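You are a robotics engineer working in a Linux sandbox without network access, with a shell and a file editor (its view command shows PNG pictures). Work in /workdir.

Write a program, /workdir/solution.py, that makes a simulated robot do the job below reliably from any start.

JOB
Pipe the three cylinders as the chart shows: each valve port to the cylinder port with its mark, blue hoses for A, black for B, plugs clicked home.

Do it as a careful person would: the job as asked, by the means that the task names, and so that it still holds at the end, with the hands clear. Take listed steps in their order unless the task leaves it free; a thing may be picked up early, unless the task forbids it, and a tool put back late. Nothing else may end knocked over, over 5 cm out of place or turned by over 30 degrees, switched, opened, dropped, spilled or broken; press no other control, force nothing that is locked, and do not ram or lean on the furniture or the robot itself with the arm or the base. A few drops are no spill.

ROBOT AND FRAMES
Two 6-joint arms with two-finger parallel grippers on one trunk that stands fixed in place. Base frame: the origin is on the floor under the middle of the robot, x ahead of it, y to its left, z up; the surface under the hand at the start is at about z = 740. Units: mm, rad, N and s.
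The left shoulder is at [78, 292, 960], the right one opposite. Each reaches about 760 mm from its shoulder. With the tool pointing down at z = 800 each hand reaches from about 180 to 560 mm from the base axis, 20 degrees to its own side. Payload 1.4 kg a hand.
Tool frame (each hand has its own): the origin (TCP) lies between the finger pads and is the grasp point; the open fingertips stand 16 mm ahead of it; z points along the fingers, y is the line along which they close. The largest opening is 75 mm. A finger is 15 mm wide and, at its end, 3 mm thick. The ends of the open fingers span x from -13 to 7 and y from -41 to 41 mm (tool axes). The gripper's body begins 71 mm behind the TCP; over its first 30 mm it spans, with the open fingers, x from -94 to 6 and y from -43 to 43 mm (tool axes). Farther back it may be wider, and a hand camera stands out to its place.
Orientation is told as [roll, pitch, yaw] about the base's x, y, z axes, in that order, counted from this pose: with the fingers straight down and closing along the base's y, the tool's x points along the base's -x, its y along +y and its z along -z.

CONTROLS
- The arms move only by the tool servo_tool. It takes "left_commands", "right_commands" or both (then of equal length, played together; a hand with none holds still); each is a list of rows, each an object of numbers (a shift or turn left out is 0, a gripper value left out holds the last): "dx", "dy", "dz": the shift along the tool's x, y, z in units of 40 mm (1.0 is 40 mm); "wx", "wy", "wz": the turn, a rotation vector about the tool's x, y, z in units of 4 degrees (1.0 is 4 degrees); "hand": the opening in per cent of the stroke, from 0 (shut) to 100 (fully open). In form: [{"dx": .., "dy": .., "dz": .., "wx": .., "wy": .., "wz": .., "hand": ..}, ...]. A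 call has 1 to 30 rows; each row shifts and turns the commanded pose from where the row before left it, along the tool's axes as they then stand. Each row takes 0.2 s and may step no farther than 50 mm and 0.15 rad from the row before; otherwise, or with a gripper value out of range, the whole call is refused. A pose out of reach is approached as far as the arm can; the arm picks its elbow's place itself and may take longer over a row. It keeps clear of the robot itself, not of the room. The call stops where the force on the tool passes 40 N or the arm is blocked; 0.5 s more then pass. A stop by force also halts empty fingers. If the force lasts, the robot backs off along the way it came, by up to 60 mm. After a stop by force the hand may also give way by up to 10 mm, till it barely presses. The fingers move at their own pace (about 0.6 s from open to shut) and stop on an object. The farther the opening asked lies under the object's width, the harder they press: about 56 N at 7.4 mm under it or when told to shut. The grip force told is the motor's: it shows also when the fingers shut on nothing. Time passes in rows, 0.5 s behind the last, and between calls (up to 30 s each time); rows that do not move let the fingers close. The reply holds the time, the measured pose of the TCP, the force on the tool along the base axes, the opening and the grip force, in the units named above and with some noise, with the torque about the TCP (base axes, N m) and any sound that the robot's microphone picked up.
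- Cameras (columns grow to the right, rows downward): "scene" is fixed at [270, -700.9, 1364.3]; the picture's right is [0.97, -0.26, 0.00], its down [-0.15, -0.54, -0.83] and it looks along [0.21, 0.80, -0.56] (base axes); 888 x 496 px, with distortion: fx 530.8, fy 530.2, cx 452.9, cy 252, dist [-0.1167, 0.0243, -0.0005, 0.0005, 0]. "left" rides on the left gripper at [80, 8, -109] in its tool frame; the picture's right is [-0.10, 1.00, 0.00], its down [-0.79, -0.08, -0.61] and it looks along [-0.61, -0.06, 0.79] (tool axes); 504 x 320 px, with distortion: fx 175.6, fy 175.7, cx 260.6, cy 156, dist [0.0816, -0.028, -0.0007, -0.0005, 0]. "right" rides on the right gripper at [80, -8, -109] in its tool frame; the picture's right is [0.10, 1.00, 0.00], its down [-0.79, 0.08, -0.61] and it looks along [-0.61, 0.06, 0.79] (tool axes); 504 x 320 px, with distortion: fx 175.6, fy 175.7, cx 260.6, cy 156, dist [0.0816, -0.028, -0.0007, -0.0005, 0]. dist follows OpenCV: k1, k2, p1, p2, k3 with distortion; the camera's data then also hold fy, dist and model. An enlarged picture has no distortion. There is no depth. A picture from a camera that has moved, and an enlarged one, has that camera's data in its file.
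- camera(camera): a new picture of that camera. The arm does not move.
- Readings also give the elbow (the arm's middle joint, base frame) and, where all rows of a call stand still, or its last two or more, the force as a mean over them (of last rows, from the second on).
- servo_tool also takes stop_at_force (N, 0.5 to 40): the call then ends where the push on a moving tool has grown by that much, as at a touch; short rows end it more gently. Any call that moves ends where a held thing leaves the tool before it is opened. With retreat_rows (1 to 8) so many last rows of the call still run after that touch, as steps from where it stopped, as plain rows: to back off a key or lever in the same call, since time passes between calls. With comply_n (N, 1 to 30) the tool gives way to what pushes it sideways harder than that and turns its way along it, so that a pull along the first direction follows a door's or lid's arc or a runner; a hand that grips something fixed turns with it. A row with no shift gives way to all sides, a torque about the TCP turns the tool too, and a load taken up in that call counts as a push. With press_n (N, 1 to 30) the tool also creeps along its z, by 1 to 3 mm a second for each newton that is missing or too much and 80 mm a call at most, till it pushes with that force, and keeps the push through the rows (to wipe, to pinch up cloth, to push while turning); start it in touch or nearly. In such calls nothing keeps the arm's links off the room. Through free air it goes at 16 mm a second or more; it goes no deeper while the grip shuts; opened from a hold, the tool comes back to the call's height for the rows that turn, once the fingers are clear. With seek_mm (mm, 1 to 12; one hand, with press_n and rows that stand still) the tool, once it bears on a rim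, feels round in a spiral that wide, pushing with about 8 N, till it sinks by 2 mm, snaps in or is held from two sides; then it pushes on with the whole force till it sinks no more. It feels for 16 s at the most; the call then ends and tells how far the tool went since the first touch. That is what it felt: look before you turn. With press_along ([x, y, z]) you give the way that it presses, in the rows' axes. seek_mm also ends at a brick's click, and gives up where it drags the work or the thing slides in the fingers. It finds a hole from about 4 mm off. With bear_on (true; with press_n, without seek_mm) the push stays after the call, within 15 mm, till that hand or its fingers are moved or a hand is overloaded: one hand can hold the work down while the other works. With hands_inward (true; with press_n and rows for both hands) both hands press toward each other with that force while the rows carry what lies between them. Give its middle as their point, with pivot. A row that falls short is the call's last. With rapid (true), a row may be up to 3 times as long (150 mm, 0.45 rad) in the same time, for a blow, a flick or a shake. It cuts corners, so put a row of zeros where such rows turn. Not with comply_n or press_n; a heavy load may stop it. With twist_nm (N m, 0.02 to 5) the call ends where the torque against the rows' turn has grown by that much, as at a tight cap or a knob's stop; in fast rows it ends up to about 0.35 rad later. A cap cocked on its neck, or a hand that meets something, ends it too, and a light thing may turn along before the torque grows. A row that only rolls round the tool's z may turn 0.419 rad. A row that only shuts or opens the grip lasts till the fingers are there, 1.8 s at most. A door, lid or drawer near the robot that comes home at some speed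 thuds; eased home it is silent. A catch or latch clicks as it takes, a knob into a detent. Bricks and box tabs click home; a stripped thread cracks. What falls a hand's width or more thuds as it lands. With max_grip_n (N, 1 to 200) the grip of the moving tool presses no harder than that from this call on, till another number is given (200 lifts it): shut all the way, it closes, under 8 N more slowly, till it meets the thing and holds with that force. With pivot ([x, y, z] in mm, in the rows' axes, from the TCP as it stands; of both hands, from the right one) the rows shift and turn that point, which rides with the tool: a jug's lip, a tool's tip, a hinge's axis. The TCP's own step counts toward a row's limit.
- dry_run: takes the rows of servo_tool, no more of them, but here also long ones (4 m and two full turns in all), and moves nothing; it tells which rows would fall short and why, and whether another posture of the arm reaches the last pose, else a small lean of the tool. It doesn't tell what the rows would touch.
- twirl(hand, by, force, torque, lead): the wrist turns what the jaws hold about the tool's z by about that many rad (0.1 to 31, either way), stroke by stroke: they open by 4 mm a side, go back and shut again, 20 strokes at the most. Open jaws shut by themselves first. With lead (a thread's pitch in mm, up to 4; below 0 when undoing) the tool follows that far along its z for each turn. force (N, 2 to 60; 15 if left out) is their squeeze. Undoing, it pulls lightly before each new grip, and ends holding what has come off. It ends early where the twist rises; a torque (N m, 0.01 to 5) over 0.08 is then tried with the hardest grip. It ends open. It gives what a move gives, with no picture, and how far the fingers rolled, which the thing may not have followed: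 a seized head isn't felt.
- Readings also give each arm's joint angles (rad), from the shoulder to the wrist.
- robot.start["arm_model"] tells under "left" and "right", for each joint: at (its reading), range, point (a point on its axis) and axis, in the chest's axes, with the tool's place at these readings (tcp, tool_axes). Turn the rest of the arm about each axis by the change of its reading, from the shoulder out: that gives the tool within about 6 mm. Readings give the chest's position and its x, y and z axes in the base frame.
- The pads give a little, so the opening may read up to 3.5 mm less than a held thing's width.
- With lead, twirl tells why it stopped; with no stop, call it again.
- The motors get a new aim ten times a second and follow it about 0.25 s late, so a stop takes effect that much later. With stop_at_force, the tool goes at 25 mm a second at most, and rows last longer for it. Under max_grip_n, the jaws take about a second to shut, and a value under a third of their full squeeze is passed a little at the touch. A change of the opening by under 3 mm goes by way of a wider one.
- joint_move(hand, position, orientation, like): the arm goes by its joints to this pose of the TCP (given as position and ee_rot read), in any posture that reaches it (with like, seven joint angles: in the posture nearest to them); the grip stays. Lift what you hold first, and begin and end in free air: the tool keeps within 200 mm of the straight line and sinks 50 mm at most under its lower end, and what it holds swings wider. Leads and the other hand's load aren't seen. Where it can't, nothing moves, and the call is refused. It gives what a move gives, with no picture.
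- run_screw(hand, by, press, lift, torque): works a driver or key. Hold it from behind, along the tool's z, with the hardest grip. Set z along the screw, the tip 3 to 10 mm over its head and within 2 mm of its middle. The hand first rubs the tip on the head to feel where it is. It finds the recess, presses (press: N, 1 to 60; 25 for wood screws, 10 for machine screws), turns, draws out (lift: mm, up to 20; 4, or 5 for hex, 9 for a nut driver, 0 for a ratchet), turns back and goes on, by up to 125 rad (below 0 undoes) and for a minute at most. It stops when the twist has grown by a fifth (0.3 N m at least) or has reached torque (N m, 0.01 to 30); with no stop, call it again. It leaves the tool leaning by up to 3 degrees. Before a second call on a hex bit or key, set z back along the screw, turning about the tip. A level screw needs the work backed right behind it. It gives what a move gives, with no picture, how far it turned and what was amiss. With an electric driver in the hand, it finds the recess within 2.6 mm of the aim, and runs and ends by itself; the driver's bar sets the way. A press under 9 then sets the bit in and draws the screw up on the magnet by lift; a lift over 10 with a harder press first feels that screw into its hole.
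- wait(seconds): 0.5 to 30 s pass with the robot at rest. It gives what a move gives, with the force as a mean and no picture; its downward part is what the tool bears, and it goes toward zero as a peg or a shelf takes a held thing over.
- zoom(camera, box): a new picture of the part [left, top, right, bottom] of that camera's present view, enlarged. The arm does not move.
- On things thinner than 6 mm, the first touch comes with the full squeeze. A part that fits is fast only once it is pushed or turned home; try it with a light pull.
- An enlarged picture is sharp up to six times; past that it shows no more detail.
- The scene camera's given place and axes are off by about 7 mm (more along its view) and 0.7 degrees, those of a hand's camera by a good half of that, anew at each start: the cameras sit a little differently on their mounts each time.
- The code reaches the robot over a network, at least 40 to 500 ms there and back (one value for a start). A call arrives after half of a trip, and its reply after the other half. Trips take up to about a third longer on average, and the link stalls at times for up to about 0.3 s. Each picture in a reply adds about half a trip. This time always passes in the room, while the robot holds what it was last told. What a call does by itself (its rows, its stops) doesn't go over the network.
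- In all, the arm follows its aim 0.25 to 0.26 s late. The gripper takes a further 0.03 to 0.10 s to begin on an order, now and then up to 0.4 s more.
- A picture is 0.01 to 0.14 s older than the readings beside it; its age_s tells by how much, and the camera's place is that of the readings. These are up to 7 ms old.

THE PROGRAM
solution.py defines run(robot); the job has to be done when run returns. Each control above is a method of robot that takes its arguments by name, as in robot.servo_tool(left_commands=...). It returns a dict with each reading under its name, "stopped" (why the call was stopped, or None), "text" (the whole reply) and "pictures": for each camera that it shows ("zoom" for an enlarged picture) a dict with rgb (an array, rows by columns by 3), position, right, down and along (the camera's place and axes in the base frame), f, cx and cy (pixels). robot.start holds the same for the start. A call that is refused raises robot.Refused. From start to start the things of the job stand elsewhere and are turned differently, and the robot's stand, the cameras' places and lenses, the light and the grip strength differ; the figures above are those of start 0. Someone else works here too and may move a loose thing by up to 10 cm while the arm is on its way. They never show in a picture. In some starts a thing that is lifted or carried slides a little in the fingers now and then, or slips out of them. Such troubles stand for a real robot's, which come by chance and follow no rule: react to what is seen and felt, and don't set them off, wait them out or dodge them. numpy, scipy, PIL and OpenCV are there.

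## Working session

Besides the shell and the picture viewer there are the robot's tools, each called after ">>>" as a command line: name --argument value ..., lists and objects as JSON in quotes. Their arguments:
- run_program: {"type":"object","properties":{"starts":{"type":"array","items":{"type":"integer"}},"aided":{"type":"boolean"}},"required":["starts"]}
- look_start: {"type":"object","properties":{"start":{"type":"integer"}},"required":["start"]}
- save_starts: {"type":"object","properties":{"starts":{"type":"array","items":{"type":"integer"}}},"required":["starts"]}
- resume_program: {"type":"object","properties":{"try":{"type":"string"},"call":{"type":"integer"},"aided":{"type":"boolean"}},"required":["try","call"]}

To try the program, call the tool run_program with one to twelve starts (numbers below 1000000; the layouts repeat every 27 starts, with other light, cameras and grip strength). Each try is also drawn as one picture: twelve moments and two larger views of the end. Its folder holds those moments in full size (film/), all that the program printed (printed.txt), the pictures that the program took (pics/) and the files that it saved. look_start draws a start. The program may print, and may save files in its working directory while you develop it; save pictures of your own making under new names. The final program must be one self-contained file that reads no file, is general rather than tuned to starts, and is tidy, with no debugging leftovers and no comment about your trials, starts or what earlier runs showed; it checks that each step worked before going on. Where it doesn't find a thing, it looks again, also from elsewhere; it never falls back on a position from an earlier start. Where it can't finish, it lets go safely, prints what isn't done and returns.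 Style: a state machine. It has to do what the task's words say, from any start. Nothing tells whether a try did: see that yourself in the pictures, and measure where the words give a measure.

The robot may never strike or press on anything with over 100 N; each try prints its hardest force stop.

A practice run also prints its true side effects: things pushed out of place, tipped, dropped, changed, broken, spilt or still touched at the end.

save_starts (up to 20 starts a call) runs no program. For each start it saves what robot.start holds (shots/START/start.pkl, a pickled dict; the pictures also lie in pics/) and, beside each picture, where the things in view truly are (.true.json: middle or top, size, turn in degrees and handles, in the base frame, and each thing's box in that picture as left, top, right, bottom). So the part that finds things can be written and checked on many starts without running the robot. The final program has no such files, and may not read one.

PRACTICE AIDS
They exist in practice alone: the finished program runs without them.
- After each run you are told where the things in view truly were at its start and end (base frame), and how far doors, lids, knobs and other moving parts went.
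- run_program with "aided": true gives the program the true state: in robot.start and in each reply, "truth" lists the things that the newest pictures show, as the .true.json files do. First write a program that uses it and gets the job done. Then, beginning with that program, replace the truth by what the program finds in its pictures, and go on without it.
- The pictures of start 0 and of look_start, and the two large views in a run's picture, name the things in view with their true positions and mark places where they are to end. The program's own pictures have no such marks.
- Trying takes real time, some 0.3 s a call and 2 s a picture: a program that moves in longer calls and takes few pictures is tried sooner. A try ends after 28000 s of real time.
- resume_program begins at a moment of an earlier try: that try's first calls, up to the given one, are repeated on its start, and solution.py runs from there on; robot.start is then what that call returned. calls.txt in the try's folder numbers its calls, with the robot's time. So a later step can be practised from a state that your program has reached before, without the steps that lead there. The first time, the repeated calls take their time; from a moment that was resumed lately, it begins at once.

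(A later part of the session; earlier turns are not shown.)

```bash
cd /workdir/dev; cat src/e_table.py; for f in build.py hooks.py r1.py fake.py t14.py t15.py t13.py; do echo "#### $f"; cat $f; done
```

```text
# ---------------------------------------------------------------- the table: plugs and hoses

PLUG_HEIGHT = 7.5
STEM_TIP = 27.0
BOOT_END = 22.0
HOSE_LENGTH = 410.0
COLOURS = {'A': 'blue', 'B': 'black'}


@dataclass(eq=False)
class Plug:
    """A loose plug: the middle of its hexagon on the table, and the way its stem points."""
    colour: str
    place: np.ndarray
    heading: float
    score: float = 0.0

    def pose(self):
        return level_frame([*self.place, PLUG_HEIGHT], self.heading)

    def point(self, along):
        return self.place + along * np.array([np.cos(self.heading), np.sin(self.heading)])


def patch(along, across):
    return np.array([(x, y) for x in along for y in across], float)


def ramp(values, low, high):
    return np.clip((values - low) / (high - low), 0, 1)


class TableMap:
    """The table from above, a millimetre a pixel, sorted by colour into layers.
    Where several pictures show a spot, the first one counts."""

    PARTS = (('hose', 2.0, patch((-20, -18, -16, -14.5), (-3.5, 0, 3.5))),
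             ('hose', 1.0, patch((-31, -28, -25), (-1, 1))),
             ('steel', 2.0, patch((-10, -5, 0, 5, 10), (-6, -3, 0, 3, 6))),
             ('brass', 1.5, patch((17, 20, 23), (-1.8, 0, 1.8))),
             ('table', 0.6, patch((20, 24, 28), (-7, 7))),
             ('table', 0.5, patch((-8, 0, 8), (-13, 13))),
             ('table', 0.5, patch((-30, -26), (-7, 7))),
             ('table', 0.5, patch((32, 35), (-2, 2))))

    def __init__(self, views, low, high):
        self.low, self.eye = np.array(low, float), views[0][1][:3, 3]
        xs, ys = np.meshgrid(np.arange(low[0], high[0]), np.arange(low[1], high[1]), indexing='ij')
        points = np.dstack([xs, ys, np.full(xs.shape, PLUG_HEIGHT)])
        bare = (xs < -3) | (np.abs(ys) > DIMS['plate_y'] + 5)
        colour, self.known = np.ones(points.shape, np.float32), np.zeros(xs.shape, bool)
        for picture, camera in views:
            local = carried(inverse(camera), points)
            pixels = picture.pixels(local).astype(np.float32)
            shown = picture.shows(pixels, 1) & bare & (local[..., 2] > 20)
            if shown.any():
                tile = cv2.remap(picture.rgb, pixels, None, cv2.INTER_LINEAR) + 8
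                fresh = shown & ~self.known
                colour[fresh] = tile[fresh] / np.median(tile[shown], axis=0)
                self.known |= shown
        small = np.clip(100 * colour[::2, ::2], 1, 255).astype(np.uint8)
        ground = cv2.resize(cv2.medianBlur(small, 31), xs.shape[::-1]).astype(np.float32) / 100
        red, green, blue = cv2.split(np.log(colour / ground))
        light, cold = (red + green) / 2, blue - red
        hose = ramp(cold, 0.45, 0.85)
        thing = np.maximum(ramp(np.abs(light), 0.15, 0.4), ramp(np.abs(cold), 0.07, 0.17))
        self.layers = {'blue': hose, 'black': ramp(-light, 0.5, 0.9) * (1 - hose), 'table': 1 - thing,
                       'steel': thing * (1 - hose) * ramp(cold, -0.2, -0.05) * (1 - 0.6 * ramp(-light, 1.0, 1.4)),
                       'brass': np.maximum(ramp(-cold, 0.03, 0.18), 0.35 * thing * (1 - ramp(cold, 0.0, 0.12)))}
        for name in self.layers:
            self.layers[name][~self.known] = 0.7 if name == 'table' else 0.15

    def sample(self, layer, places):
        layer = self.layers[layer] if isinstance(layer, str) else layer
        index = np.moveaxis(places - self.low, -1, 0)
        return map_coordinates(layer, index, order=1, mode='constant')

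    def plug_scores(self, colour, poses):
        """How much the map looks like a plug at each (x, y, heading), from 0 to 1."""
        along = np.c_[np.cos(poses[:, 2]), np.sin(poses[:, 2])][:, None]
        across = along[..., ::-1] * [-1, 1]
        total = 0.0
        for layer, weight, points in self.PARTS:
            places = poses[:, None, :2] + along * points[:, :1] + across * points[:, 1:]
            share = self.sample(colour if layer == 'hose' else layer, places).mean(1)
            floor = 0.3 if layer == 'table' else 0.05
            total = total + weight * np.log(floor + (1 - floor) * share)
        return np.exp(total / sum(part[1] for part in self.PARTS))

    def plugs(self, colour, random):
        """All that looks like a plug of this colour, the likeliest first."""
        boots = np.argwhere(cv2.blur(self.layers[colour], (7, 7))[::2, ::2] > 0.62) * 2 + self.low
        if not len(boots):
            return []
        headings = np.tile(np.arange(36) * np.pi / 18, len(boots))
        ways = np.c_[np.cos(headings), np.sin(headings)]
        poses = np.c_[np.repeat(boots, 36, axis=0) + 17 * ways, headings]
        brass = cv2.blur(self.layers['brass'], (5, 5))
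        poses = poses[self.sample(brass, poses[:, :2] + 20 * ways) > 0.08]
        scores, found = self.plug_scores(colour, poses), []
        while len(poses) and scores.max() > 0.25 and len(found) < 14:
            best = poses[scores.argmax()]
            for size in (2.0, 1.5, 1.0, 0.7):
                trials = best + random.normal(size=(150, 3)) * size * [1, 1, 0.05]
                best = trials[np.argsort(-self.plug_scores(colour, trials))[:10]].mean(0)
            apart = np.linalg.norm(poses[:, :2] - poses[scores.argmax(), :2], axis=1) > 11
            poses, scores = poses[apart], scores[apart]
            found.append(Plug(colour, best[:2], wrapped(best[2]), self.plug_scores(colour, best[None])[0]))
        return distinct(found)


def distinct(plugs):
    """The plugs, likeliest first, without those that share a likelier one's body or boot."""
    kept = []
    for plug in sorted(plugs, key=lambda plug: -plug.score):
        if all(np.linalg.norm(plug.place - other.place) > 12
               and np.linalg.norm(plug.point(-17) - other.point(-17)) > 9 for other in kept):
            kept.append(plug)
    return kept


#### build.py
import sys,glob
src=''.join(open(f).read() for f in sorted(glob.glob('/workdir/dev/src/*.py')))
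open('/workdir/dev/lib.py','w').write(src)
if len(sys.argv)>1:
    extra=''.join(open('/workdir/dev/'+f+'.py').read() for f in sys.argv[1:] if f!='final')
    open('/workdir/solution.py','w').write(src+extra)
#### hooks.py

# ======== development hooks
import os as _os, pickle as _pk, sys as _sys, time as _time
np.set_printoptions(precision=1, suppress=True, linewidth=170)
_N=[0];_T0=_time.time();_CALLS=[0];_MOV=[];_TRUTH=[None]
_print=print
def print(*a,**k):
    with open('dev.txt','a') as f: _print(*a,file=f)
def note(kind,**kw):
    _os.makedirs('rec',exist_ok=True);_pk.dump(dict(kind=kind,call=_CALLS[0],**kw),open('rec/%04d_%s.pkl'%(_N[0],kind),'wb'));_N[0]+=1
class Spy:
    def __init__(s,r):
        s.r=r;s.start=r.start;s.Refused=r.Refused;s.last=None;note('start',start=r.start)
    def __getattr__(s,name):
        def f(**kw):
            s.last=getattr(s.r,name)(**kw);_CALLS[0]+=1
            if s.last.get('stopped') or 'out of reach' in s.last['text']: print('   !',_CALLS[0],name,s.last.get('stopped'),[l[:170] for l in s.last['text'].split('\n') if 'out of reach' in l])
            ex=[k for k in s.last if not k.startswith(('left','right','chest','stop','text','time','pictures','truth','taken')) and 'times' not in k]
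            if ex: print('   extra',_CALLS[0],ex,s.last['text'][-200:])
            return s.last
        return f
_pi=Picture.__init__
def _init(s,arm,box=None):
    _pi(s,arm,box);r=arm.robot.last;d=dict(list(r['pictures'].values())[0]);d['rgb']=cv2.imencode('.png',d['rgb'])[1]
    s.no=_N[0];s.truth=r.get('truth')
    note('pic',side=arm.side,box=box,data=d,opening=arm.opening,angles=arm.angles,values=arm.calibration.values,cov=arm.calibration.covariance,by=_sys._getframe(1).f_code.co_name,truth=s.truth)
Picture.__init__=_init
_fit=Edges.fit;_Q=[]
def _f(s,*a,**k):
    r=_fit(s,*a,**k);_Q.append((r[2],round(float(r[3]),2)));return r
Edges.fit=_f
_loc=locate
def locate(arm,pictures,*a,**k):
    _Q.clear();pred=arm.calibration.predict(arm,pictures[0].joints)[0];r=_loc(arm,pictures,*a,**k)
    tw=None if r is None else twist_between(pred,r)*[1,1,1,57.3,57.3,57.3]
    note('loc',nos=[p.no for p in pictures],camera=r,values=arm.calibration.values)
    print('   loc',[p.no for p in pictures],arm.side,max(_Q,key=lambda q:q[0]*q[1]),tw);return r
_play=Arm.play
def _p(s,aims,opening=None):
    q0=s.joints;r=_play(s,aims,opening);_MOV.append(dict(side=s.side,q0=q0,aims=np.array(aims),q=s.joints,ok=r,known=s.aim_known,call=_CALLS[0],by=_sys._getframe(1).f_code.co_name,lag=s.lag,droop=s.droop));_pk.dump(_MOV,open('moves.pkl','wb'));return r
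Arm.play=_p
#### r1.py
def zoom_box(arm, whole, points, margin):
    px = whole.pixels(carried(inverse(arm.pose() @ arm.true_mount()), points))
    low, high = px.min(0) - margin, px.max(0) + margin
    size = np.array([504, 320]) * np.clip(((high - low) / [504, 320]).max(), 1 / 6, 1)
    corner = np.clip((low + high - size) / 2, 0, [504, 320] - size)
    return np.r_[corner, corner + size]
def run(robot):
    robot=Spy(robot);C=Calibration();arms=[Arm(robot,s,C) for s in('right','left')];rnd=np.random.default_rng(0);E=rig_edges();r=np.radians
    def park(a): a.take_up_aim();a.move(inverse(C.rig())@frame((240,a.sign*420,990),tool_axes(0,r(12))),opening=75)
    for a in arms: a.take_up_aim()
    park(arms[1])
    for a in arms:
        s=a.sign
        for P,h,t,tg in(((-90,s*90,240),0,20,(0,s*90,60)),((-90,s*280,150),0,30,(0,s*272,50)),((-130,s*300,160),s*55,25,(0,s*344,50)),((-150,s*80,170),-s*65,30,(0,0,60)),((-60,s*50,130),0,30,(0,s*50,60)),((0,s*72,215),0,28,(40,s*50,110)),((-30,s*72,160),-s*20,30,(45,s*72,130))):
            pose=frame(P,tool_axes(r(h),r(t)))
            if a.solve(pose) is None: print('unreach',P);continue
            a.move(pose);print(P,twist_between(pose,a.pose())*[1,1,1,57,57,57]);w=Picture(a)
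            z=Picture(a,zoom_box(a,w,[tg],[80,50]));locate(a,[w,z],E,rnd)
        a.move(frame((-120,s*72,230),tool_axes(0,r(25))))
        if (s>0)==(C.values[1]>0):
            a.move(frame((295-C.values[0],s*20,275),tool_axes(0,r(9))));w=Picture(a)
            zs=[Picture(a,b) for b in((0,0,176,112),(164,0,340,112),(328,0,504,112),(50,80,256,211),(248,80,454,211))]
            locate(a,[w]+zs,E,rnd)
        park(a)
    print(C.values[:3],np.degrees(C.values[3]),_time.time()-_T0)
    for a in arms: v=C.of(a);print(np.degrees(v[0]),np.degrees(v[1])*10,v[2][:3],np.degrees(v[2][3:]),np.degrees(a.lag),np.degrees(a.droop))
#### fake.py
import sys,pickle;sys.path.insert(0,'/workdir/dev')
from lib import *
np.set_printoptions(precision=2,suppress=True,linewidth=170)
class Fake:
    class Refused(Exception): pass
    def __init__(s,start): s.start=start;s.next=None
    def camera(s,camera): return s.next or s.start
    def zoom(s,camera,box): return s.next
def start(n): return pickle.load(open(f'/workdir/shots/{n}/start.pkl','rb'))
def draw(pic,edges,seen,s=2,flip=True):
    im=cv2.resize(pic.rgb[:,:,::-1].astype(np.uint8),None,fx=s,fy=s,interpolation=cv2.INTER_CUBIC)
    rows,px,n,sc=edges.in_view(pic,seen)
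    for (a,b),k in zip(px,rows[:,12]): cv2.circle(im,(int((a+.5)*s),int((b+.5)*s)),1,[(0,0,255),(0,255,0),(255,255,0),(255,0,255)][int(k)],-1)
    return cv2.rotate(im,cv2.ROTATE_180) if flip else im
import glob,os
class Run:
    def __init__(s,name):
        s.dir=sorted(glob.glob(f'/workdir/runs/{name}'))[0];s.files=sorted(glob.glob(s.dir+'/rec/*.pkl'))
        s.rb=Fake(s.get(0)['start']);s.C=Calibration();s.arms={h:Arm(s.rb,h,s.C) for h in('left','right')}
    def get(s,i): return pickle.load(open(s.files[i],'rb'))
    def kind(s,k): return [i for i,f in enumerate(s.files) if f.endswith('_'+k+'.pkl')]
    def pic(s,i,values=True):
        r=s.get(i);a=s.arms[r['side']];d=dict(r['data']);d['rgb']=cv2.imdecode(d['rgb'],1)
        a.opening,a.angles=r['opening'],r['angles']
        if values: s.C.values,s.C.covariance=r['values'],r['cov']
        s.rb.next=dict(pictures={a.side:d,'zoom':d});p=Picture(a,r['box']);p.arm=a;p.no=i;p.truth=r['truth'];p.by=r['by'];a.joints=p.joints;return p
from mont import mont
def mapimg(M,plugs=(),s=1.3,rgb=None):
    L=M.layers;im=np.dstack([L['blue']+L['steel']*.6+L['table']*.25,L['brass']+L['steel']*.6+L['table']*.25,L['black']+L['brass']+L['steel']*.6+L['table']*.25]) if rgb is None else rgb
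    im=np.ascontiguousarray(cv2.resize((np.clip(im,0,1)*255).astype(np.uint8)[::-1,::-1],None,fx=s,fy=s));H,W=M.known.shape
    M.f=f=lambda p:(int((W-.5-(p[1]-M.low[1]))*s),int((H-.5-(p[0]-M.low[0]))*s))
    for p in plugs: cv2.arrowedLine(im,f(p.point(-22)),f(p.point(27)),(0,255,0),1);cv2.putText(im,'%.2f'%p.score,f(p.place+[-22,0]),0,.45,(255,255,255) if p.colour=='black' else (255,255,0),1)
    return im
#### t14.py
from fake import *
def finger_edges(opening,d):
    e=Edges()
    for s in(1,-1):
        P=lambda x,y,z:np.array([x,s*(opening/2+y),z])
        e.line(P(7,d['o0'],14),P(7,d['o1'],-14),s*Y,X,LIGHT,10)
        e.line(P(-6,d['f0'],11),P(-33,d['f1'],-20),-s*Y,-s*Y,LIGHT,10)
        e.line(P(7,0.5,d['tip']),P(7,2.5,d['tip']),Z,X,LIGHT,2)
    return e
d=dict(o0=2,o1=7,f0=0,f1=0,tip=13);V=[]
for n in range(27):
    rb=Fake(start(n));C=Calibration()
    for h in('left','right'):
        a=Arm(rb,h,C);p=Picture(a);p.hidden[:]=0;V.append([p,a,inverse(a.mount)])
rnd=np.random.default_rng(0)
for it,radius in enumerate((4,3,2,2,1.5,1.5)):
    keys=list(d);N=np.eye(5)*.01;b=np.zeros(5);T=[]
    for v in V:
        p,a,seen=v;E=finger_edges(a.opening,d);s0=inverse(a.mount)
        if it<3: seen=E.search(p,s0,np.zeros(3),spread(3,.05),(3,2.5,2,1.5,1.5),rnd)
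        seen,info,cnt,sh=E.fit([p],seen,np.zeros(3),spread(3,.05),(radius,radius));v[2]=seen;t=(a.mount@seen)[:3,3];T.append([*t,sh])
        if sh<.6: continue
        dP=np.array([(finger_edges(a.opening,{**d,k:d[k]+.01}).rows[:,:3]-E.rows[:,:3])/.01 for k in keys]);idx={r.tobytes():i for i,r in enumerate(E.rows)}
        rows,nm,found,good,scale=E.match(p,seen,radius);ii=[idx[x.tobytes()] for x in rows];P=rows[:,:3]
        ac=[(p.pixels(carried(seen,P+.1*e))*nm).sum(1) for e in(np.zeros(3),X,Y,Z)];miss=(found*nm).sum(1)-ac[0];sl=10*(np.array(ac[1:])-ac[0]).T
        A=np.c_[(dP[:,ii]*sl).sum(2).T,sl];W=good/.25/(1+(miss/.6)**2);H=A.T@(A*W[:,None]);g=A.T@(W*miss);H[5:,5:]+=np.eye(3)/6;g[5:]-=t/6;S=H[:5,5:]@np.linalg.inv(H[5:,5:]);N+=H[:5,:5]-S@H[5:,:5];b+=g[:5]-S@g[5:]
    x=np.linalg.solve(N,b);d={k:d[k]+x[j] for j,k in enumerate(keys)};T=np.array(T);print({k:round(float(v),2) for k,v in d.items()},T[T[:,3]>.6].mean(0),T[T[:,3]>.6].std(0),(T[:,3]>.6).sum())
print(T[[2,3,8,9]])
ims=[]
for v in V[:6]: ims.append(draw(v[0],finger_edges(v[1].opening,d),v[2],5,False)[600:1100,850:1750])
mont(ims,'/workdir/v/a.png',3,.6)
#### t15.py
from fake import *
exec(open('t14.py').read().split("d=dict")[0].split('\n',1)[1])
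rb=Fake(start(10));a=Arm(rb,'right',Calibration());p=Picture(a);p.hidden[:]=0;d=dict(o0=1.7,o1=6.83,f0=-.8,f1=.35,tip=12.45)
E=finger_edges(75,d);seen=E.fit([p],E.search(p,inverse(a.mount),np.zeros(3),spread(3,.05),(3,2.5,2,1.5),np.random.default_rng(0)),np.zeros(3),spread(3,.05),(2,1.5))[0]
s=3;im=cv2.resize(np.clip(p.rgb[:,:,::-1]*1.6,0,255).astype(np.uint8),None,fx=s,fy=s,interpolation=cv2.INTER_CUBIC)
for z in range(10,-75,-10):
    for t in range(0,35,5):
        for sg in(1,-1):
            u=(p.pixels(carried(seen,[7,sg*(37.5+t),z]))+.5)*s;cv2.circle(im,(int(u[0]),int(u[1])),2,(0,255,0) if t%10==0 else (0,0,255),-1)
    cv2.putText(im,str(z),(int(u[0])-35,int(u[1])),0,.5,(0,255,255),1)
cv2.imwrite('/workdir/v/a.png',im[380:,100:1400])
#### t13.py
from fake import *
d,V=pickle.load(open('/workdir/v/ba3.pkl','rb'));OUT=pickle.load(open('/workdir/v/rigtrue.pkl','rb'))
S=[]
for n in OUT:
    R=Run(n);o,k=OUT[n];MV=pickle.load(open(R.dir+'/moves.pkl','rb'))
    for h in('right','left'):
        a=R.arms[h];W=[v for v in V if v['run']==n and v['side']==h]
        for v in W:
            m=min((m for m in MV if m['side']==h),key=lambda m:np.abs(m['q']-v['q']).sum());v['way']=np.clip((m['aims'][-1]-m['q'])/FRICTION_LAG,-1,1);v['g']=a.chain.weight_torques(v['q'])
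        S.append((a,np.array([o.real,o.imag,740]),W))
def fit(feats,own,show=False):
    # feats shared by all arms, own per arm: name -> (function, sigma)
    ns=6*len(feats)+1;no=15+6*len(own);x=np.zeros(ns+no*len(S))
    sig=np.r_[np.concatenate([[s]*6 for f,s in feats.values()]+[[.02]]),np.tile(np.r_[[.08]*6,[2.5]*3,[.006]*3,[30]*3,np.concatenate([[s]*6 for f,s in own.values()]+[[]])],len(S))]
    for it in range(4):
        N=np.diag(sig**-2.);b=-N@x;res=[];chi=0;ld=0
        for m,(a,o,W) in enumerate(S):
            y=x[ns+no*m:][:no]
            for v in W:
                F=np.array([f(v) for f,s in feats.values()]).reshape(-1,6);O=np.array([f(v) for f,s in own.values()]).reshape(-1,6)
                q=v['q']+y[:6]+(F*x[:ns-1].reshape(-1,6)).sum(0)+(O*y[15:].reshape(-1,6)).sum(0);T=a.chain.forward(q)[0];c=T@twist_frame(y[6:12],a.mount[:3,3])@a.mount;J=a.chain.jacobian(q,c[:3,3])[1]
                mm=v['cam'].copy();mm[:3,3]*=1+x[ns-1];t=twist_between(shifted(c,-o-y[12:15]),mm);A=np.zeros((6,len(x)))
                A[:,:ns]=np.c_[np.hstack([J*f for f in F]+[np.zeros((6,0))]),-np.r_[mm[:3,3],0,0,0]];A[:,ns+no*m:ns+no*(m+1)]=np.c_[J,np.kron(np.eye(2),T[:3,:3]),-np.eye(6)[:,:3],np.hstack([J*f for f in O]+[np.zeros((6,0))])]
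                w=np.linalg.inv(np.linalg.inv(v['info'])+spread(.4,.12));N+=A.T@w@A;b+=A.T@w@t;res.append(t*[1,1,1,57,57,57]);chi+=t@w@t
        x=x+np.linalg.solve(N,b)
    print(list(feats),list(own),'evid %.0f'%(chi+((x/sig)**2).sum()+np.linalg.slogdet(N*np.outer(sig,sig))[1]),np.array(res).std(0),'scale %.2f%%'%(100*x[ns-1]))
    if show:
        print(np.degrees(x[:ns-1].reshape(-1,6)))
        for m in range(len(S)): y=x[ns+no*m:][:no];print(np.degrees(y[:6]).round(1),y[6:9].round(1),y[12:15].round(1),np.degrees(y[15:]).round(1))
g=(lambda v:v['g'],.01);way=(lambda v:v['way'],.005);sg=(lambda v:np.tanh(v['g']/.1),.005);gain=(lambda v:v['q']-READY_POSTURE,.01)
fit(dict(g=g),{});fit(dict(g=g,way=way),{});fit(dict(g=g,sg=sg),{});fit(dict(g=g,way=way,sg=sg),{},1);fit(dict(g=g,way=way,sg=sg),dict(gain=gain));fit(dict(g=g,way=way,sg=sg),dict(g=(g[0],.002)));fit(dict(g=g,way=way,sg=sg),dict(way=(way[0],.0015)))
```

View /workdir/start0/pics/000_scene.png

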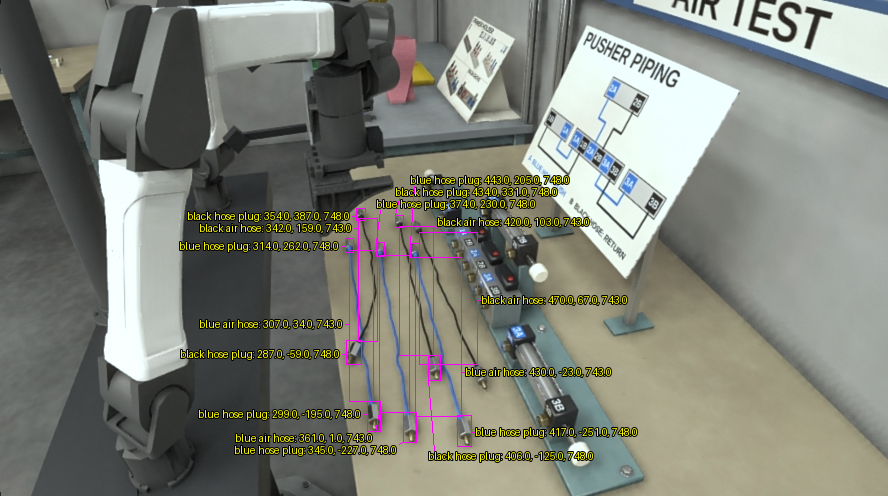

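```bash
cd /workdir/dev; cat pre_ins.py | head -120; cat ba3.py | head -40; cat mont.py; cat t10.py t11.py t12.py
```

```text
import numpy as np, time, pickle, cv2, os
from scipy.spatial.transform import Rotation as Rot
R0=np.diag([-1.,1.,-1.]); IDX=[0,1,3,4,5,6]
np.set_printoptions(precision=2,suppress=True,linewidth=170)
def rot(v): return Rot.from_rotvec(v).as_matrix()
def log(R): return Rot.from_matrix(R).as_rotvec()
def rpy2R(rpy): return Rot.from_euler('xyz',rpy).as_matrix()@R0
def R2rpy(R): return Rot.from_matrix(R@R0).as_euler('xyz')
def pose(r,h): return np.array(r[h+'_position'],float), rpy2R(r[h+'_ee_rot'])
def grip_R(yaw,tilt): return rot([0,0,np.radians(yaw)])@rot([0,-np.radians(tilt),0])@R0
class Kin:
    def __init__(s,start,h):
        m=start['arm_model'][h]
        s.at=np.array(m['at'])[IDX];s.rng=np.array(m['range'])[IDX]
        s.pt=np.array(m['point'])[IDX]+np.array(start['chest position']);s.ax=np.array(m['axis'])[IDX];s.ax/=np.linalg.norm(s.ax,axis=1)[:,None]
        s.p=np.array(m['tcp'])+np.array(start['chest position']);s.R=Rot.from_matrix(np.array(m['tool_axes']).T).as_matrix()
    def fk(s,q,jac=False):
        R=np.eye(3);t=np.zeros(3);A=[];P=[]
        for i in range(6):
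            A.append(R@s.ax[i]);P.append(R@s.pt[i]+t)
            Ri=rot(s.ax[i]*(q[i]-s.at[i]));t=t+R@(s.pt[i]-Ri@s.pt[i]);R=R@Ri
        p=R@s.p+t
        if jac:
            A=np.array(A);P=np.array(P)
            return p,R@s.R,np.vstack([np.cross(A,p-P).T,A.T]),P
        return p,R@s.R
    def ik(s,p,R,q0=None,it=60):
        q=(s.at if q0 is None else q0).copy()
        for _ in range(it):
            pp,RR,J,_=s.fk(q,True)
            e=np.r_[p-pp,200*log(R@RR.T)];J=J.copy();J[3:]*=200
            if np.linalg.norm(e)<0.05: break
            d=np.linalg.solve(J.T@J+25*np.eye(6),J.T@e);d*=min(1,0.4/np.abs(d).max());q=q+d
        return q,np.linalg.norm(e),np.minimum(q-s.rng[:,0],s.rng[:,1]-q)
def rows_between(p0,Ra,p1,Rb,step=30,ang=0.12,hand=None):
    rv=Rot.from_matrix(Ra.T@Rb).as_rotvec()
    n=max(1,int(np.ceil(np.linalg.norm(p1-p0)/step)),int(np.ceil(np.linalg.norm(rv)/ang)))
    rows=[];R=Ra
    for i in range(n):
        d=R.T@(p1-p0)/n/40; w=np.degrees(rv/n)/4
        row=dict(dx=d[0],dy=d[1],dz=d[2],wx=w[0],wy=w[1],wz=w[2])
        if hand is not None: row['hand']=hand
        rows.append({k:float(v) for k,v in row.items()}); R=R@Rot.from_rotvec(rv/n).as_matrix()
    return rows
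def show(r,h,tag=''):
    print(tag,r['time'],r[h+'_position'],np.round(np.degrees(r[h+'_ee_rot']),1),'F',r[h+'_force'],'gap',r[h+'_finger_gap'],r[h+'_finger_force'],r['stopped'],list(r['pictures']))
class Rec:
    def __init__(s,robot):
        s.robot=robot;s.r=robot.start;s.cmd={h:pose(s.r,h) for h in('left','right')};s.log=[];s.moves=[]
        st=robot.start if 'arm_model' in robot.start else ST
        s.K={h:Kin(st,h) for h in('left','right')}
    def q(s,h): return np.array(s.r[h+'_joint angles'])[IDX]
    def ok(s,h,p,R):
        q,e,m=s.K[h].ik(np.array(p,float),R,s.q(h));return e<1 and m.min()>.08
    def go(s,h,p,R,hand=None,step=35,settle=1,**kw):
        p=np.array(p,float)
        if not s.ok(h,p,R): print('unreachable',p);return None
        rows=rows_between(*s.cmd[h],p,R,step=step,hand=hand)+[dict(dx=0)]*settle
        q0=s.q(h)
        for i in range(0,len(rows),30): s.r=s.robot.servo_tool(**{h+'_commands':rows[i:i+30]},**kw)
        s.cmd[h]=(p,R);s.moves.append((h,q0,s.K[h].ik(p,R,s.q(h))[0],s.q(h),s.r))
        if s.r['stopped']: print('STOP',s.r['stopped']); s.cmd[h]=pose(s.r,h)
        return s.r
    def jm(s,h,p,R):
        q0=s.q(h);p=np.array(p,float)
        s.r=s.robot.joint_move(hand=h,position=[float(v) for v in p],orientation=[float(v) for v in R2rpy(R)]);s.cmd[h]=(p,R)
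        s.moves.append((h,q0,s.K[h].ik(p,R,s.q(h))[0],s.q(h),s.r));return s.r
    def pic(s,cam,box=None,tag=''):
        z=s.robot.camera(camera=cam) if box is None else s.robot.zoom(camera=cam,box=[int(b) for b in box])
        s.log.append(dict(tag=tag,cam=cam,box=box,reply=z,last=s.r));return z
    def save(s): pickle.dump(s.log,open('log.pkl','wb'));pickle.dump(s.moves,open('moves.pkl','wb'))
LAG=np.radians([.4,1.1,1.0,1.0,.6,.8])
def fine(A,h,p,R,n=3,hand=None):
    K=A.K[h]
    for i in range(n):
        q=A.q(h);pm,Rm=pose(A.r,h);pk,Rk=K.fk(q)
        if i and np.linalg.norm(pm-p)<.7 and np.linalg.norm(log(Rm@R.T))<.008: break
        qt=K.ik(p+pk-pm,Rk@Rm.T@R,q)[0];d=qt-q
        qc=qt+LAG*np.clip(d/np.radians(.15),-1,1)
        pc,Rc=K.fk(qc);A.go(h,pc+pm-pk,Rm@Rk.T@Rc,hand=hand,step=25)
        pm,Rm=pose(A.r,h);print('  fine',pm-p,np.degrees(log(Rm@R.T)))
def backproj(p,u,v,z):
    d=p['along']+p['right']*(u-p['cx'])/p['f']+p['down']*(v-p['cy'])/p['f'];return p['position']+d*(z-p['position'][2])/d[2]
KP=np.array([80,80,80,10,10,10.])
def qof(A,h): return A.K[h].ik(*pose(A.r,h),A.q(h))[0]
def send(A,h,Q,hand=None,**kw):
    rows=[];cur=A.cmd[h]
    for q in Q:
        nxt=A.K[h].fk(q);rows+=rows_between(*cur,*nxt,step=45,ang=.14,hand=hand);cur=nxt
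    for i in range(0,len(rows),30): A.r=A.robot.servo_tool(**{h+'_commands':rows[i:i+30]},**kw)
    A.cmd[h]=cur;A.moves.append((h,Q[0],Q[-1],A.q(h),A.r))
    if A.r['stopped']: print('STOP',A.r['stopped'])
def line(A,h,p,R,step=25,hand=None,F=None,settle=1,**kw):
    K=A.K[h];p=np.array(p,float);p0,Ra=pose(A.r,h);q=qof(A,h);rv=log(R@Ra.T)
    n=max(1,int(np.ceil(max(np.linalg.norm(p-p0)/step,np.linalg.norm(rv)/.11))));Q=[]
    for k in range(1,n+1):
        q1=K.ik(p0+(p-p0)*k/n,rot(rv*k/n)@Ra,q)[0];s=np.clip((q1-q)*n/np.radians(.2),-1,1)
        ff=0 if F is None else K.fk(q1,True)[2][:3].T@np.array(F)/1000/KP
        if k==1: Q.append(q+LAG*s*.8+ff)
        Q.append(q1+LAG*s+ff);q=q1
    send(A,h,Q+[Q[-1]]*settle,hand,**kw)
    pm,Rm=pose(A.r,h);print('  line',pm,pm-p,np.degrees(log(Rm@R.T)),A.r[h+'_force'],A.r[h+'_finger_gap'],[k for k in A.r if 'sound' in k])
def fine(A,h,p,R,n=3,**kw):
    for i in range(n):
        line(A,h,p,R,**kw);pm,Rm=pose(A.r,h)
        if np.linalg.norm(pm-p)<.8 and np.linalg.norm(log(Rm@R.T))<.008: break
I= {'tip': [-22.992145837049602, -0.5510339898048306, 19.445359285584953], 'ax': [-0.9157611208637482, -0.008299193836581224, 0.4016375143036751], 'Rp': [[-0.9157611208637482, -0.019983692236134144, -0.40122589841507417], [-0.008299193836581224, 0.9994899085426925, -0.030839035376987078], [0.4016375143036751, -0.024911338099983322, -0.9154598474744994]], 'm': [505.5045707984867, -150.0066160401608, 791.1691100902277], 'Rr': [[0.9990588362329351, 0.04337415612002292, -0.00035259859605488636], [-0.043375462887065515, 0.9990425394140273, -0.005707333922700229], [0.00010471020420419224, 0.00571725651412285, 0.9999836508732158]]}
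QC= [0.38655615034904306, 0.4736665923543254, 1.9546751496503176, 0.2965042014282914, 1.736559844897318, 0.36206461795795375]
ST= {'arm_model': {'left': {'at': [0.39724, 0.04014, 0.0, 1.59331, 1.50133, 1.57045, 0.39165], 'range': [[-2.58309, 3.01942], [-1.53589, 2.05949], [0.0, 0.0], [0.03491, 3.05433], [-1.53589, 1.53589], [0.03491, 3.10669], [-2.05949, 2.05949]], 'point': [[60.0, 300.0, -40.9], [78.4, 292.2, 0.0], [78.4, 292.2, 0.0], [88.2, 288.1, 263.8], [317.2, 192.1, 308.3], [354.1, 176.7, 234.6], [317.9, 191.8, 199.0]], 'axis': [[0.0, 0.0, -1.0], [0.3868, 0.9222, 0.0], [0.0, 0.0, 0.0], [0.3868, 0.9222, 0.0], [0.3868, 0.9222, 0.0], [0.9221, -0.3868, 0.0068], [-0.0062, 0.0029, 1.0]], 'slides': [False, False, False, False, False, False, False], 'tcp': [274.7, 191.7, 67.8], 'tool_axes': [[-1.0, 0.0055, -0.0062], [0.0055, 1.0, -0.0029], [0.0062, -0.0029, -1.0]]}, 'right': {'at': [0.79535, 0.34872, 0.0, 1.32628, 1.46189, 1.56923, 0.78034], 'range': [[-2.58309, 3.01942], [-1.53589, 2.05949], [0.0, 0.0], [0.03491, 3.05433], [-1.53589, 1.53589], [0.03491, 3.10669], [-2.05949, 2.05949]], 'point': [[60.0, -300.0, -40.9], [74.0, -285.7, 0.0], [74.0, -285.7, 0.0], [137.1, -221.3, 248.1], [312.1, -42.8, 282.3], [340.0, -14.4, 208.5], [312.4, -42.4, 173.0]], 'axis': [[0.0, 0.0, 1.0], [-0.7141, 0.7, 0.0], [0.0, 0.0, 0.0], [-0.7141, 0.7, 0.0], [-0.7141, 0.7, 0.0], [-0.7, -0.7141, -0.0047], [0.0023, 0.0044, -1.0]], 'slides': [False, False, False, False, False, False, False], 'tcp': [268.7, -42.5, 41.9], 'tool_axes': [[-0.9999, -0.015, -0.0023], [-0.015, 0.9999, 0.0044], [0.0023, 0.0044, -1.0]]}}, 'chest position': [-0.0, 0.0, 960.0]}
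from fake import *
import lib
def load(names,maxn=99):
    V=[]
    for n in names:
        R=Run(n)
        for i in R.kind('loc')[:maxn]:
            l=R.get(i)
            if l['camera'] is None: continue
            ps=[R.pic(k) for k in l['nos']]
            for p in ps: p.rgb=None
            V.append(dict(run=n,R=R,ps=ps,seen=inverse(l['camera']),arm=ps[0].arm,q=ps[0].joints,plugged=l.get('plugged',())))
    return V
def ba(V,d,fixed=('pitch',),radii=(3,2,2,1.5,1.2,1.2)):
    keys=[k for k in d if k not in fixed];off=np.zeros(4)
    for radius in radii:
        E=rig_edges((),d);dP=np.array([(rig_edges((),{**d,k:d[k]+.01}).rows[:,:3]-E.rows[:,:3])/.01 for k in keys]);idx={r.tobytes():i for i,r in enumerate(E.rows)}
        n=len(keys)+4;N=np.eye(n)*.05;b=np.zeros(n);res=[]
        for v in V:
            c=inverse(v['seen'])[:3,3];v['seen'],v['info'],cnt,sh=E.fit(v['ps'],v['seen'],c,spread(10,3),(radius,));seen=v['seen'];A=[];r=[];W=[]
            for p in v['ps']:
                rows,nm,found,good,scale=E.match(p,seen,radius);ii=[idx[x.tobytes()] for x in rows];P=rows[:,:3];noise=np.hypot(.6,.3*scale)
                ac=[(p.pixels(carried(seen,P+.1*e))*nm).sum(1) for e in(np.zeros(3),X,Y,Z)];miss=(found*nm).sum(1)-ac[0];sl=10*(np.array(ac[1:])-ac[0]).T
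                o=np.zeros((len(P),4));k=0 if np.any(p.dist) else 2;o[:,k:k+2]=nm
                A.append(np.c_[(dP[:,ii]*sl).sum(2).T,o,sl,np.cross(P-c,sl)]);r.append(miss);W.append(good*(rows[:,13]/noise)**2/(1+(miss/np.maximum(noise,radius*scale/3))**2));res+=list(np.abs(miss/noise)[good])
            A=np.vstack(A);r=np.concatenate(r);W=np.concatenate(W);H=A.T@(A*W[:,None]);g=A.T@(W*r);S=H[:n,n:]@np.linalg.inv(H[n:,n:]);N+=H[:n,:n]-S@H[n:,:n];b+=g[:n]-S@g[n:]
        x=np.linalg.solve(N,b);d={**d,**{k:d[k]+x[j] for j,k in enumerate(keys)}};off+=x[-4:]
        for v in V:
            for p in v['ps']: p.middle=p.middle+(x[-4:-2] if np.any(p.dist) else x[-2:])
        print(radius,np.median(res).round(3),off)
    return d
if __name__=='__main__':
    V=load(('015_*','016_start1','016_start22','016_start2','016_start13'))
    d=ba(V,dict(DIMS));print({k:round(float(v),2) for k,v in d.items()})
    pickle.dump((d,[dict(run=v['run'],side=v['arm'].side,q=v['q'],cam=inverse(v['seen']),info=v['info']) for v in V]),open('/workdir/v/ba3.pkl','wb'))
import sys,cv2,numpy as np
def mont(files,out,cols=2,scale=1.0):
    ims=[cv2.imread(f) if isinstance(f,str) else f for f in files]
    ims=[cv2.resize(i,None,fx=scale,fy=scale,interpolation=cv2.INTER_CUBIC if scale>1 else cv2.INTER_AREA) if scale!=1 else i for i in ims]
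    H=max(i.shape[0] for i in ims);W=max(i.shape[1] for i in ims)
    rows=(len(ims)+cols-1)//cols
    M=np.zeros((rows*H,cols*W,3),np.uint8)
    for k,i in enumerate(ims):
        M[(k//cols)*H:(k//cols)*H+i.shape[0],(k%cols)*W:(k%cols)*W+i.shape[1]]=i
        if isinstance(files[k],str): cv2.putText(M,files[k].split('/')[-1][:-4],((k%cols)*W+2,(k//cols)*H+12),0,0.4,(0,255,255),1)
    cv2.imwrite(out,M)
if __name__=='__main__':
    mont(sys.argv[4:],sys.argv[1],int(sys.argv[2]),float(sys.argv[3]))
from fake import *
import time
ims=[];OUT={}
for n in('015_*','016_start1','016_start22','016_start2','016_start13'):
    R=Run(n);l=[R.get(i) for i in R.kind('loc')];l=[x for x in l if len(x['nos'])>2][0]
    ps=[R.pic(i) for i in l['nos'][1:]+l['nos'][:1]];t=time.time()
    M=TableMap([(p,l['camera']) for p in ps],(-320,-520),(20,520));rnd=np.random.default_rng(0)
    P=distinct(M.plugs('blue',rnd)+M.plugs('black',rnd));print(n,np.round([p.score for p in P],2),'%.1fs'%(time.time()-t))
    ims.append(mapimg(M,P,1.2))
    T={tuple(x['centre']):x for i in R.kind('pic') for x in R.get(i)['truth'] if 'plug' in x['name']}
    T=np.array([[*x['centre'],np.radians(x['yaw']+90)] for x in T.values()]);D=np.array([p.point(2.5) for p in P if p.score>.78]);H=np.array([p.heading for p in P if p.score>.78])
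    best=None
    for dx in np.arange(440,540,10.):
      for dy in np.arange(-150,80,10.):
        for yaw in(-.06,-.03,0,.03,.06):
            Q=D@rotation(Z*yaw)[:2,:2].T+[dx,dy];d=np.linalg.norm(Q[:,None]-T[None,:,:2],axis=2);c=np.minimum(d.min(1),25).sum()
            if best is None or c<best[0]: best=(c,d.argmin(1),d.min(1)<25)
    _,j,ok=best;ok&=T[j,2]<750;a=D[ok];b=T[j[ok],:2];za=a@[1,1j];zb=b@[1,1j];k=np.vdot(za-za.mean(),zb-zb.mean())/np.vdot(za-za.mean(),za-za.mean());o=zb.mean()-k*za.mean()
    r=(k*za+o-zb);print('  true rig',np.round(o,1),'yaw %.2f scale %.4f'%(np.degrees(np.angle(k)),abs(k)),'rms',r.real.std().round(1),r.imag.std().round(1),'head',np.degrees(wrapped(H[ok]+np.angle(k)-T[j[ok],3])).round(0),'cal',R.get(R.kind('loc')[-1])['values'][:4])
    OUT[n]=(o,k)
pickle.dump(OUT,open('/workdir/v/rigtrue.pkl','wb'))
mont(ims[:3],'/workdir/v/a.png',1)
from fake import *
OUT=pickle.load(open('/workdir/v/rigtrue.pkl','rb'))
for n in('016_start1','015_*'):
    R=Run(n);o,k=OUT[n];G=level_frame((o.real,o.imag,740),np.angle(k))
    for i in R.kind('loc'):
        l=R.get(i);p=R.pic(l['nos'][0]);a=p.arm;T=a.chain.forward(p.joints)[0];true=G@l['camera']@inverse(a.mount)
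        tw=twist_between(T,true);print(a.side[0],np.degrees(p.joints).round(0),'base',tw[:3],np.degrees(tw[3:]),'tool',tw[:3]@T[:3,:3],np.degrees(tw[3:])@T[:3,:3])
from fake import *
from scipy.optimize import least_squares
d,V=pickle.load(open('/workdir/v/ba3.pkl','rb'));OUT=pickle.load(open('/workdir/v/rigtrue.pkl','rb'))
for n in OUT:
    R=Run(n);o,k=OUT[n]
    for h in('right','left'):
        a=R.arms[h];W=[v for v in V if v['run']==n and v['side']==h];Q=spread(.4,.12)
        L=[np.linalg.cholesky(np.linalg.inv(np.linalg.inv(v['info'])+Q)).T for v in W]
        def res(x,raw=False):
            G=frame(np.array([o.real,o.imag,740])+x[18:21]);r=[]
            for v,l in zip(W,L):
                q=v['q'];c=inverse(G)@a.chain.forward(q+x[:6]+x[6:12]*a.chain.weight_torques(q))[0]@twist_frame(x[12:18],a.mount[:3,3])@a.mount
                m=v['cam'].copy();m[:3,3]*=1+x[21];t=twist_between(c,m);r.append(t*[1,1,1,57,57,57] if raw else l@t)
            return np.array(r) if raw else np.r_[np.concatenate(r),x/np.r_[[.05]*6,[.003]*3,[.012]*3,[2.5]*3,[.006]*3,[30]*3,.02]]
        s=least_squares(res,np.zeros(22),x_scale='jac');x=s.x
        print(n[-3:],h[0],'chi %.1f'%(2*s.cost/len(W)/6),'off',np.degrees(x[:6]).round(1),'sag',np.degrees(x[7:11]),'mnt',x[12:15].round(1),'base',x[18:21].round(1),'sc %.1f%%'%(100*x[21]),res(x,1).std(0))
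```

```bash
cd /workdir; ls v | head -50; ls runs/014_start0 runs/014_start0/pics | head -60; ls runs/016_start1 runs/016_start1/rec; cat runs/016_start1/dev.txt; ls shots | head -40; du -sh runs shots v
```

```text
T9.pkl
a.png
b.png
ba.pkl
ba3.pkl
c0.png
ins.pkl
m0.png
m12.png
m4.png
m8.png
qc.pkl
rigtrue.pkl
runs/014_start0:
calls.txt
film.png
printed.txt
solution.py
runs/016_start1:
calls.txt
dev.txt
film
film.png
moves.pkl
pics
printed.txt
rec
solution.py

runs/016_start1/rec:
0000_start.pkl
0001_pic.pkl
0002_pic.pkl
0003_loc.pkl
0004_pic.pkl
0005_pic.pkl
0006_loc.pkl
0007_pic.pkl
0008_pic.pkl
0009_loc.pkl
0010_pic.pkl
0011_pic.pkl
0012_loc.pkl
0013_pic.pkl
0014_pic.pkl
0015_loc.pkl
0016_pic.pkl
0017_pic.pkl
0018_loc.pkl
0019_pic.pkl
0020_pic.pkl
0021_loc.pkl
0022_pic.pkl
0023_pic.pkl
0024_pic.pkl
0025_pic.pkl
0026_pic.pkl
0027_pic.pkl
0028_loc.pkl
0029_pic.pkl
0030_pic.pkl
0031_loc.pkl
0032_pic.pkl
0033_pic.pkl
0034_loc.pkl
0035_pic.pkl
0036_pic.pkl
0037_loc.pkl
0038_pic.pkl
0039_pic.pkl
0040_loc.pkl
0041_pic.pkl
0042_pic.pkl
0043_loc.pkl
0044_pic.pkl
0045_pic.pkl
0046_loc.pkl
0047_pic.pkl
0048_pic.pkl
0049_loc.pkl
(-90, -90, 240) [ 1.   1.2  0.2  0.5 -0.1 -0.1]
   loc [1, 2] right (626, 0.81) [39.3 61.6  2.4 -3.6 10.5  2. ]
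(-90, -280, 150) [-3.5  0.6 -3.6 -0.   0.9  0.1]
   loc [4, 5] right (398, 0.77) [ 8.3 11.8 -2.   0.2  2.   0.4]
(-130, -300, 160) [-0.7  0.3 -0.3 -0.   0.4  0.4]
   loc [7, 8] right (145, 0.74) [-0.4  1.2 -0.7 -0.5  0.3 -0.2]
(-150, -80, 170) [-1.4 -1.  -1.8 -0.2  0.4 -0.2]
   loc [10, 11] right (530, 0.79) [-4.9  1.6  1.1  0.7 -0.1 -0.5]
(-60, -50, 130) [-0.1  0.7  1.5  0.  -0.  -0.4]
   loc [13, 14] right (640, 0.8) [ 5.1  0.8 -0.3 -0.1  0.3  0. ]
(0, -72, 215) [-0.5  0.3  0.5  0.  -0.3  0.1]
   loc [16, 17] right (560, 0.71) [-1.8  0.2 -0.3  0.1 -0.3  0.3]
(-30, -72, 160) [-0.7  0.1  0.1  0.2  0.4  0.1]
   loc [19, 20] right (455, 0.8) [ 1.1  0.9 -1.1 -0.1  0.3  0.1]
   loc [22, 23, 24, 25, 26, 27] right (920, 0.8) [ 0.1  0.   1.4  0.1  0.3 -0.1]
(-90, 90, 240) [-2.6  0.8  2.  -0.1  0.3  0. ]
   loc [29, 30] left (677, 0.77) [-37.    7.7   2.6   2.7   0.7  -3.1]
(-90, 280, 150) [-1.   0.8 -0.9  0.3  0.3 -0. ]
   loc [32, 33] left (458, 0.79) [ 0.1  2.3  3.6 -0.3 -0.5 -0.4]
(-130, 300, 160) [-0.   0.9 -1.   0.3  0.3 -0.3]
   loc [35, 36] left (151, 0.76) [ 3.7  1.5  0.1  0.1 -0.2  0.4]
(-150, 80, 170) [-0.8  0.1  1.3 -0.3 -0.1 -0.1]
   loc [38, 39] left (561, 0.81) [-4.3  1.7  0.5  0.3 -0.5  0.2]
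(-60, 50, 130) [-0.3 -1.1  1.8 -0.3 -0.2  0.1]
   loc [41, 42] left (657, 0.81) [-2.2  0.2 -0.4 -0.1 -0.1 -0.3]
(0, 72, 215) [-0.3 -0.8  1.6 -0.1 -0.2 -0.1]
   loc [44, 45] left (610, 0.7) [-2.9  1.2 -1.6 -0.3 -0.8 -0.2]
(-30, 72, 160) [-0.4  0.6 -6.1  0.1  0.6  0.1]
   loc [47, 48] left (525, 0.82) [ 0.8  1.3 -1.   0.1 -0.   0.1]
[ 433.  -115.9  745.1] -3.2471937273322693 85.68319058418274
[-3.1 -1.1  0.8  9.4 -2.3 -1.3] [0.  0.6 1.2 3.5 2.7 0. ] [0.1 3.5 5.4] [-0.   0.2 -0.2] [0.5 0.9 1.  0.9 0.7 0.7] [-0.1  0.1 -0.2 -0.  -0.1 -0.2]
[ 3.5 -1.7  0.1  1.7  0.8 -2.3] [0.  0.9 1.2 5.  4.  0. ] [ 0.2 -2.5 -1. ] [ 0.2 -0.1  0.2] [0.4 1.2 1.  0.8 0.8 0.6] [ 0.  -0.2 -0.2 -0.   0.1  0.1]
0
1
10
11
12
13
14
15
16
17
18
19
2
20
21
22
23
24
25
26
3
4
5
6
7
8
9
219M	runs
86M	shots
23M	vls: cannot access 'runs/014_start0/pics': No such file or directory
```

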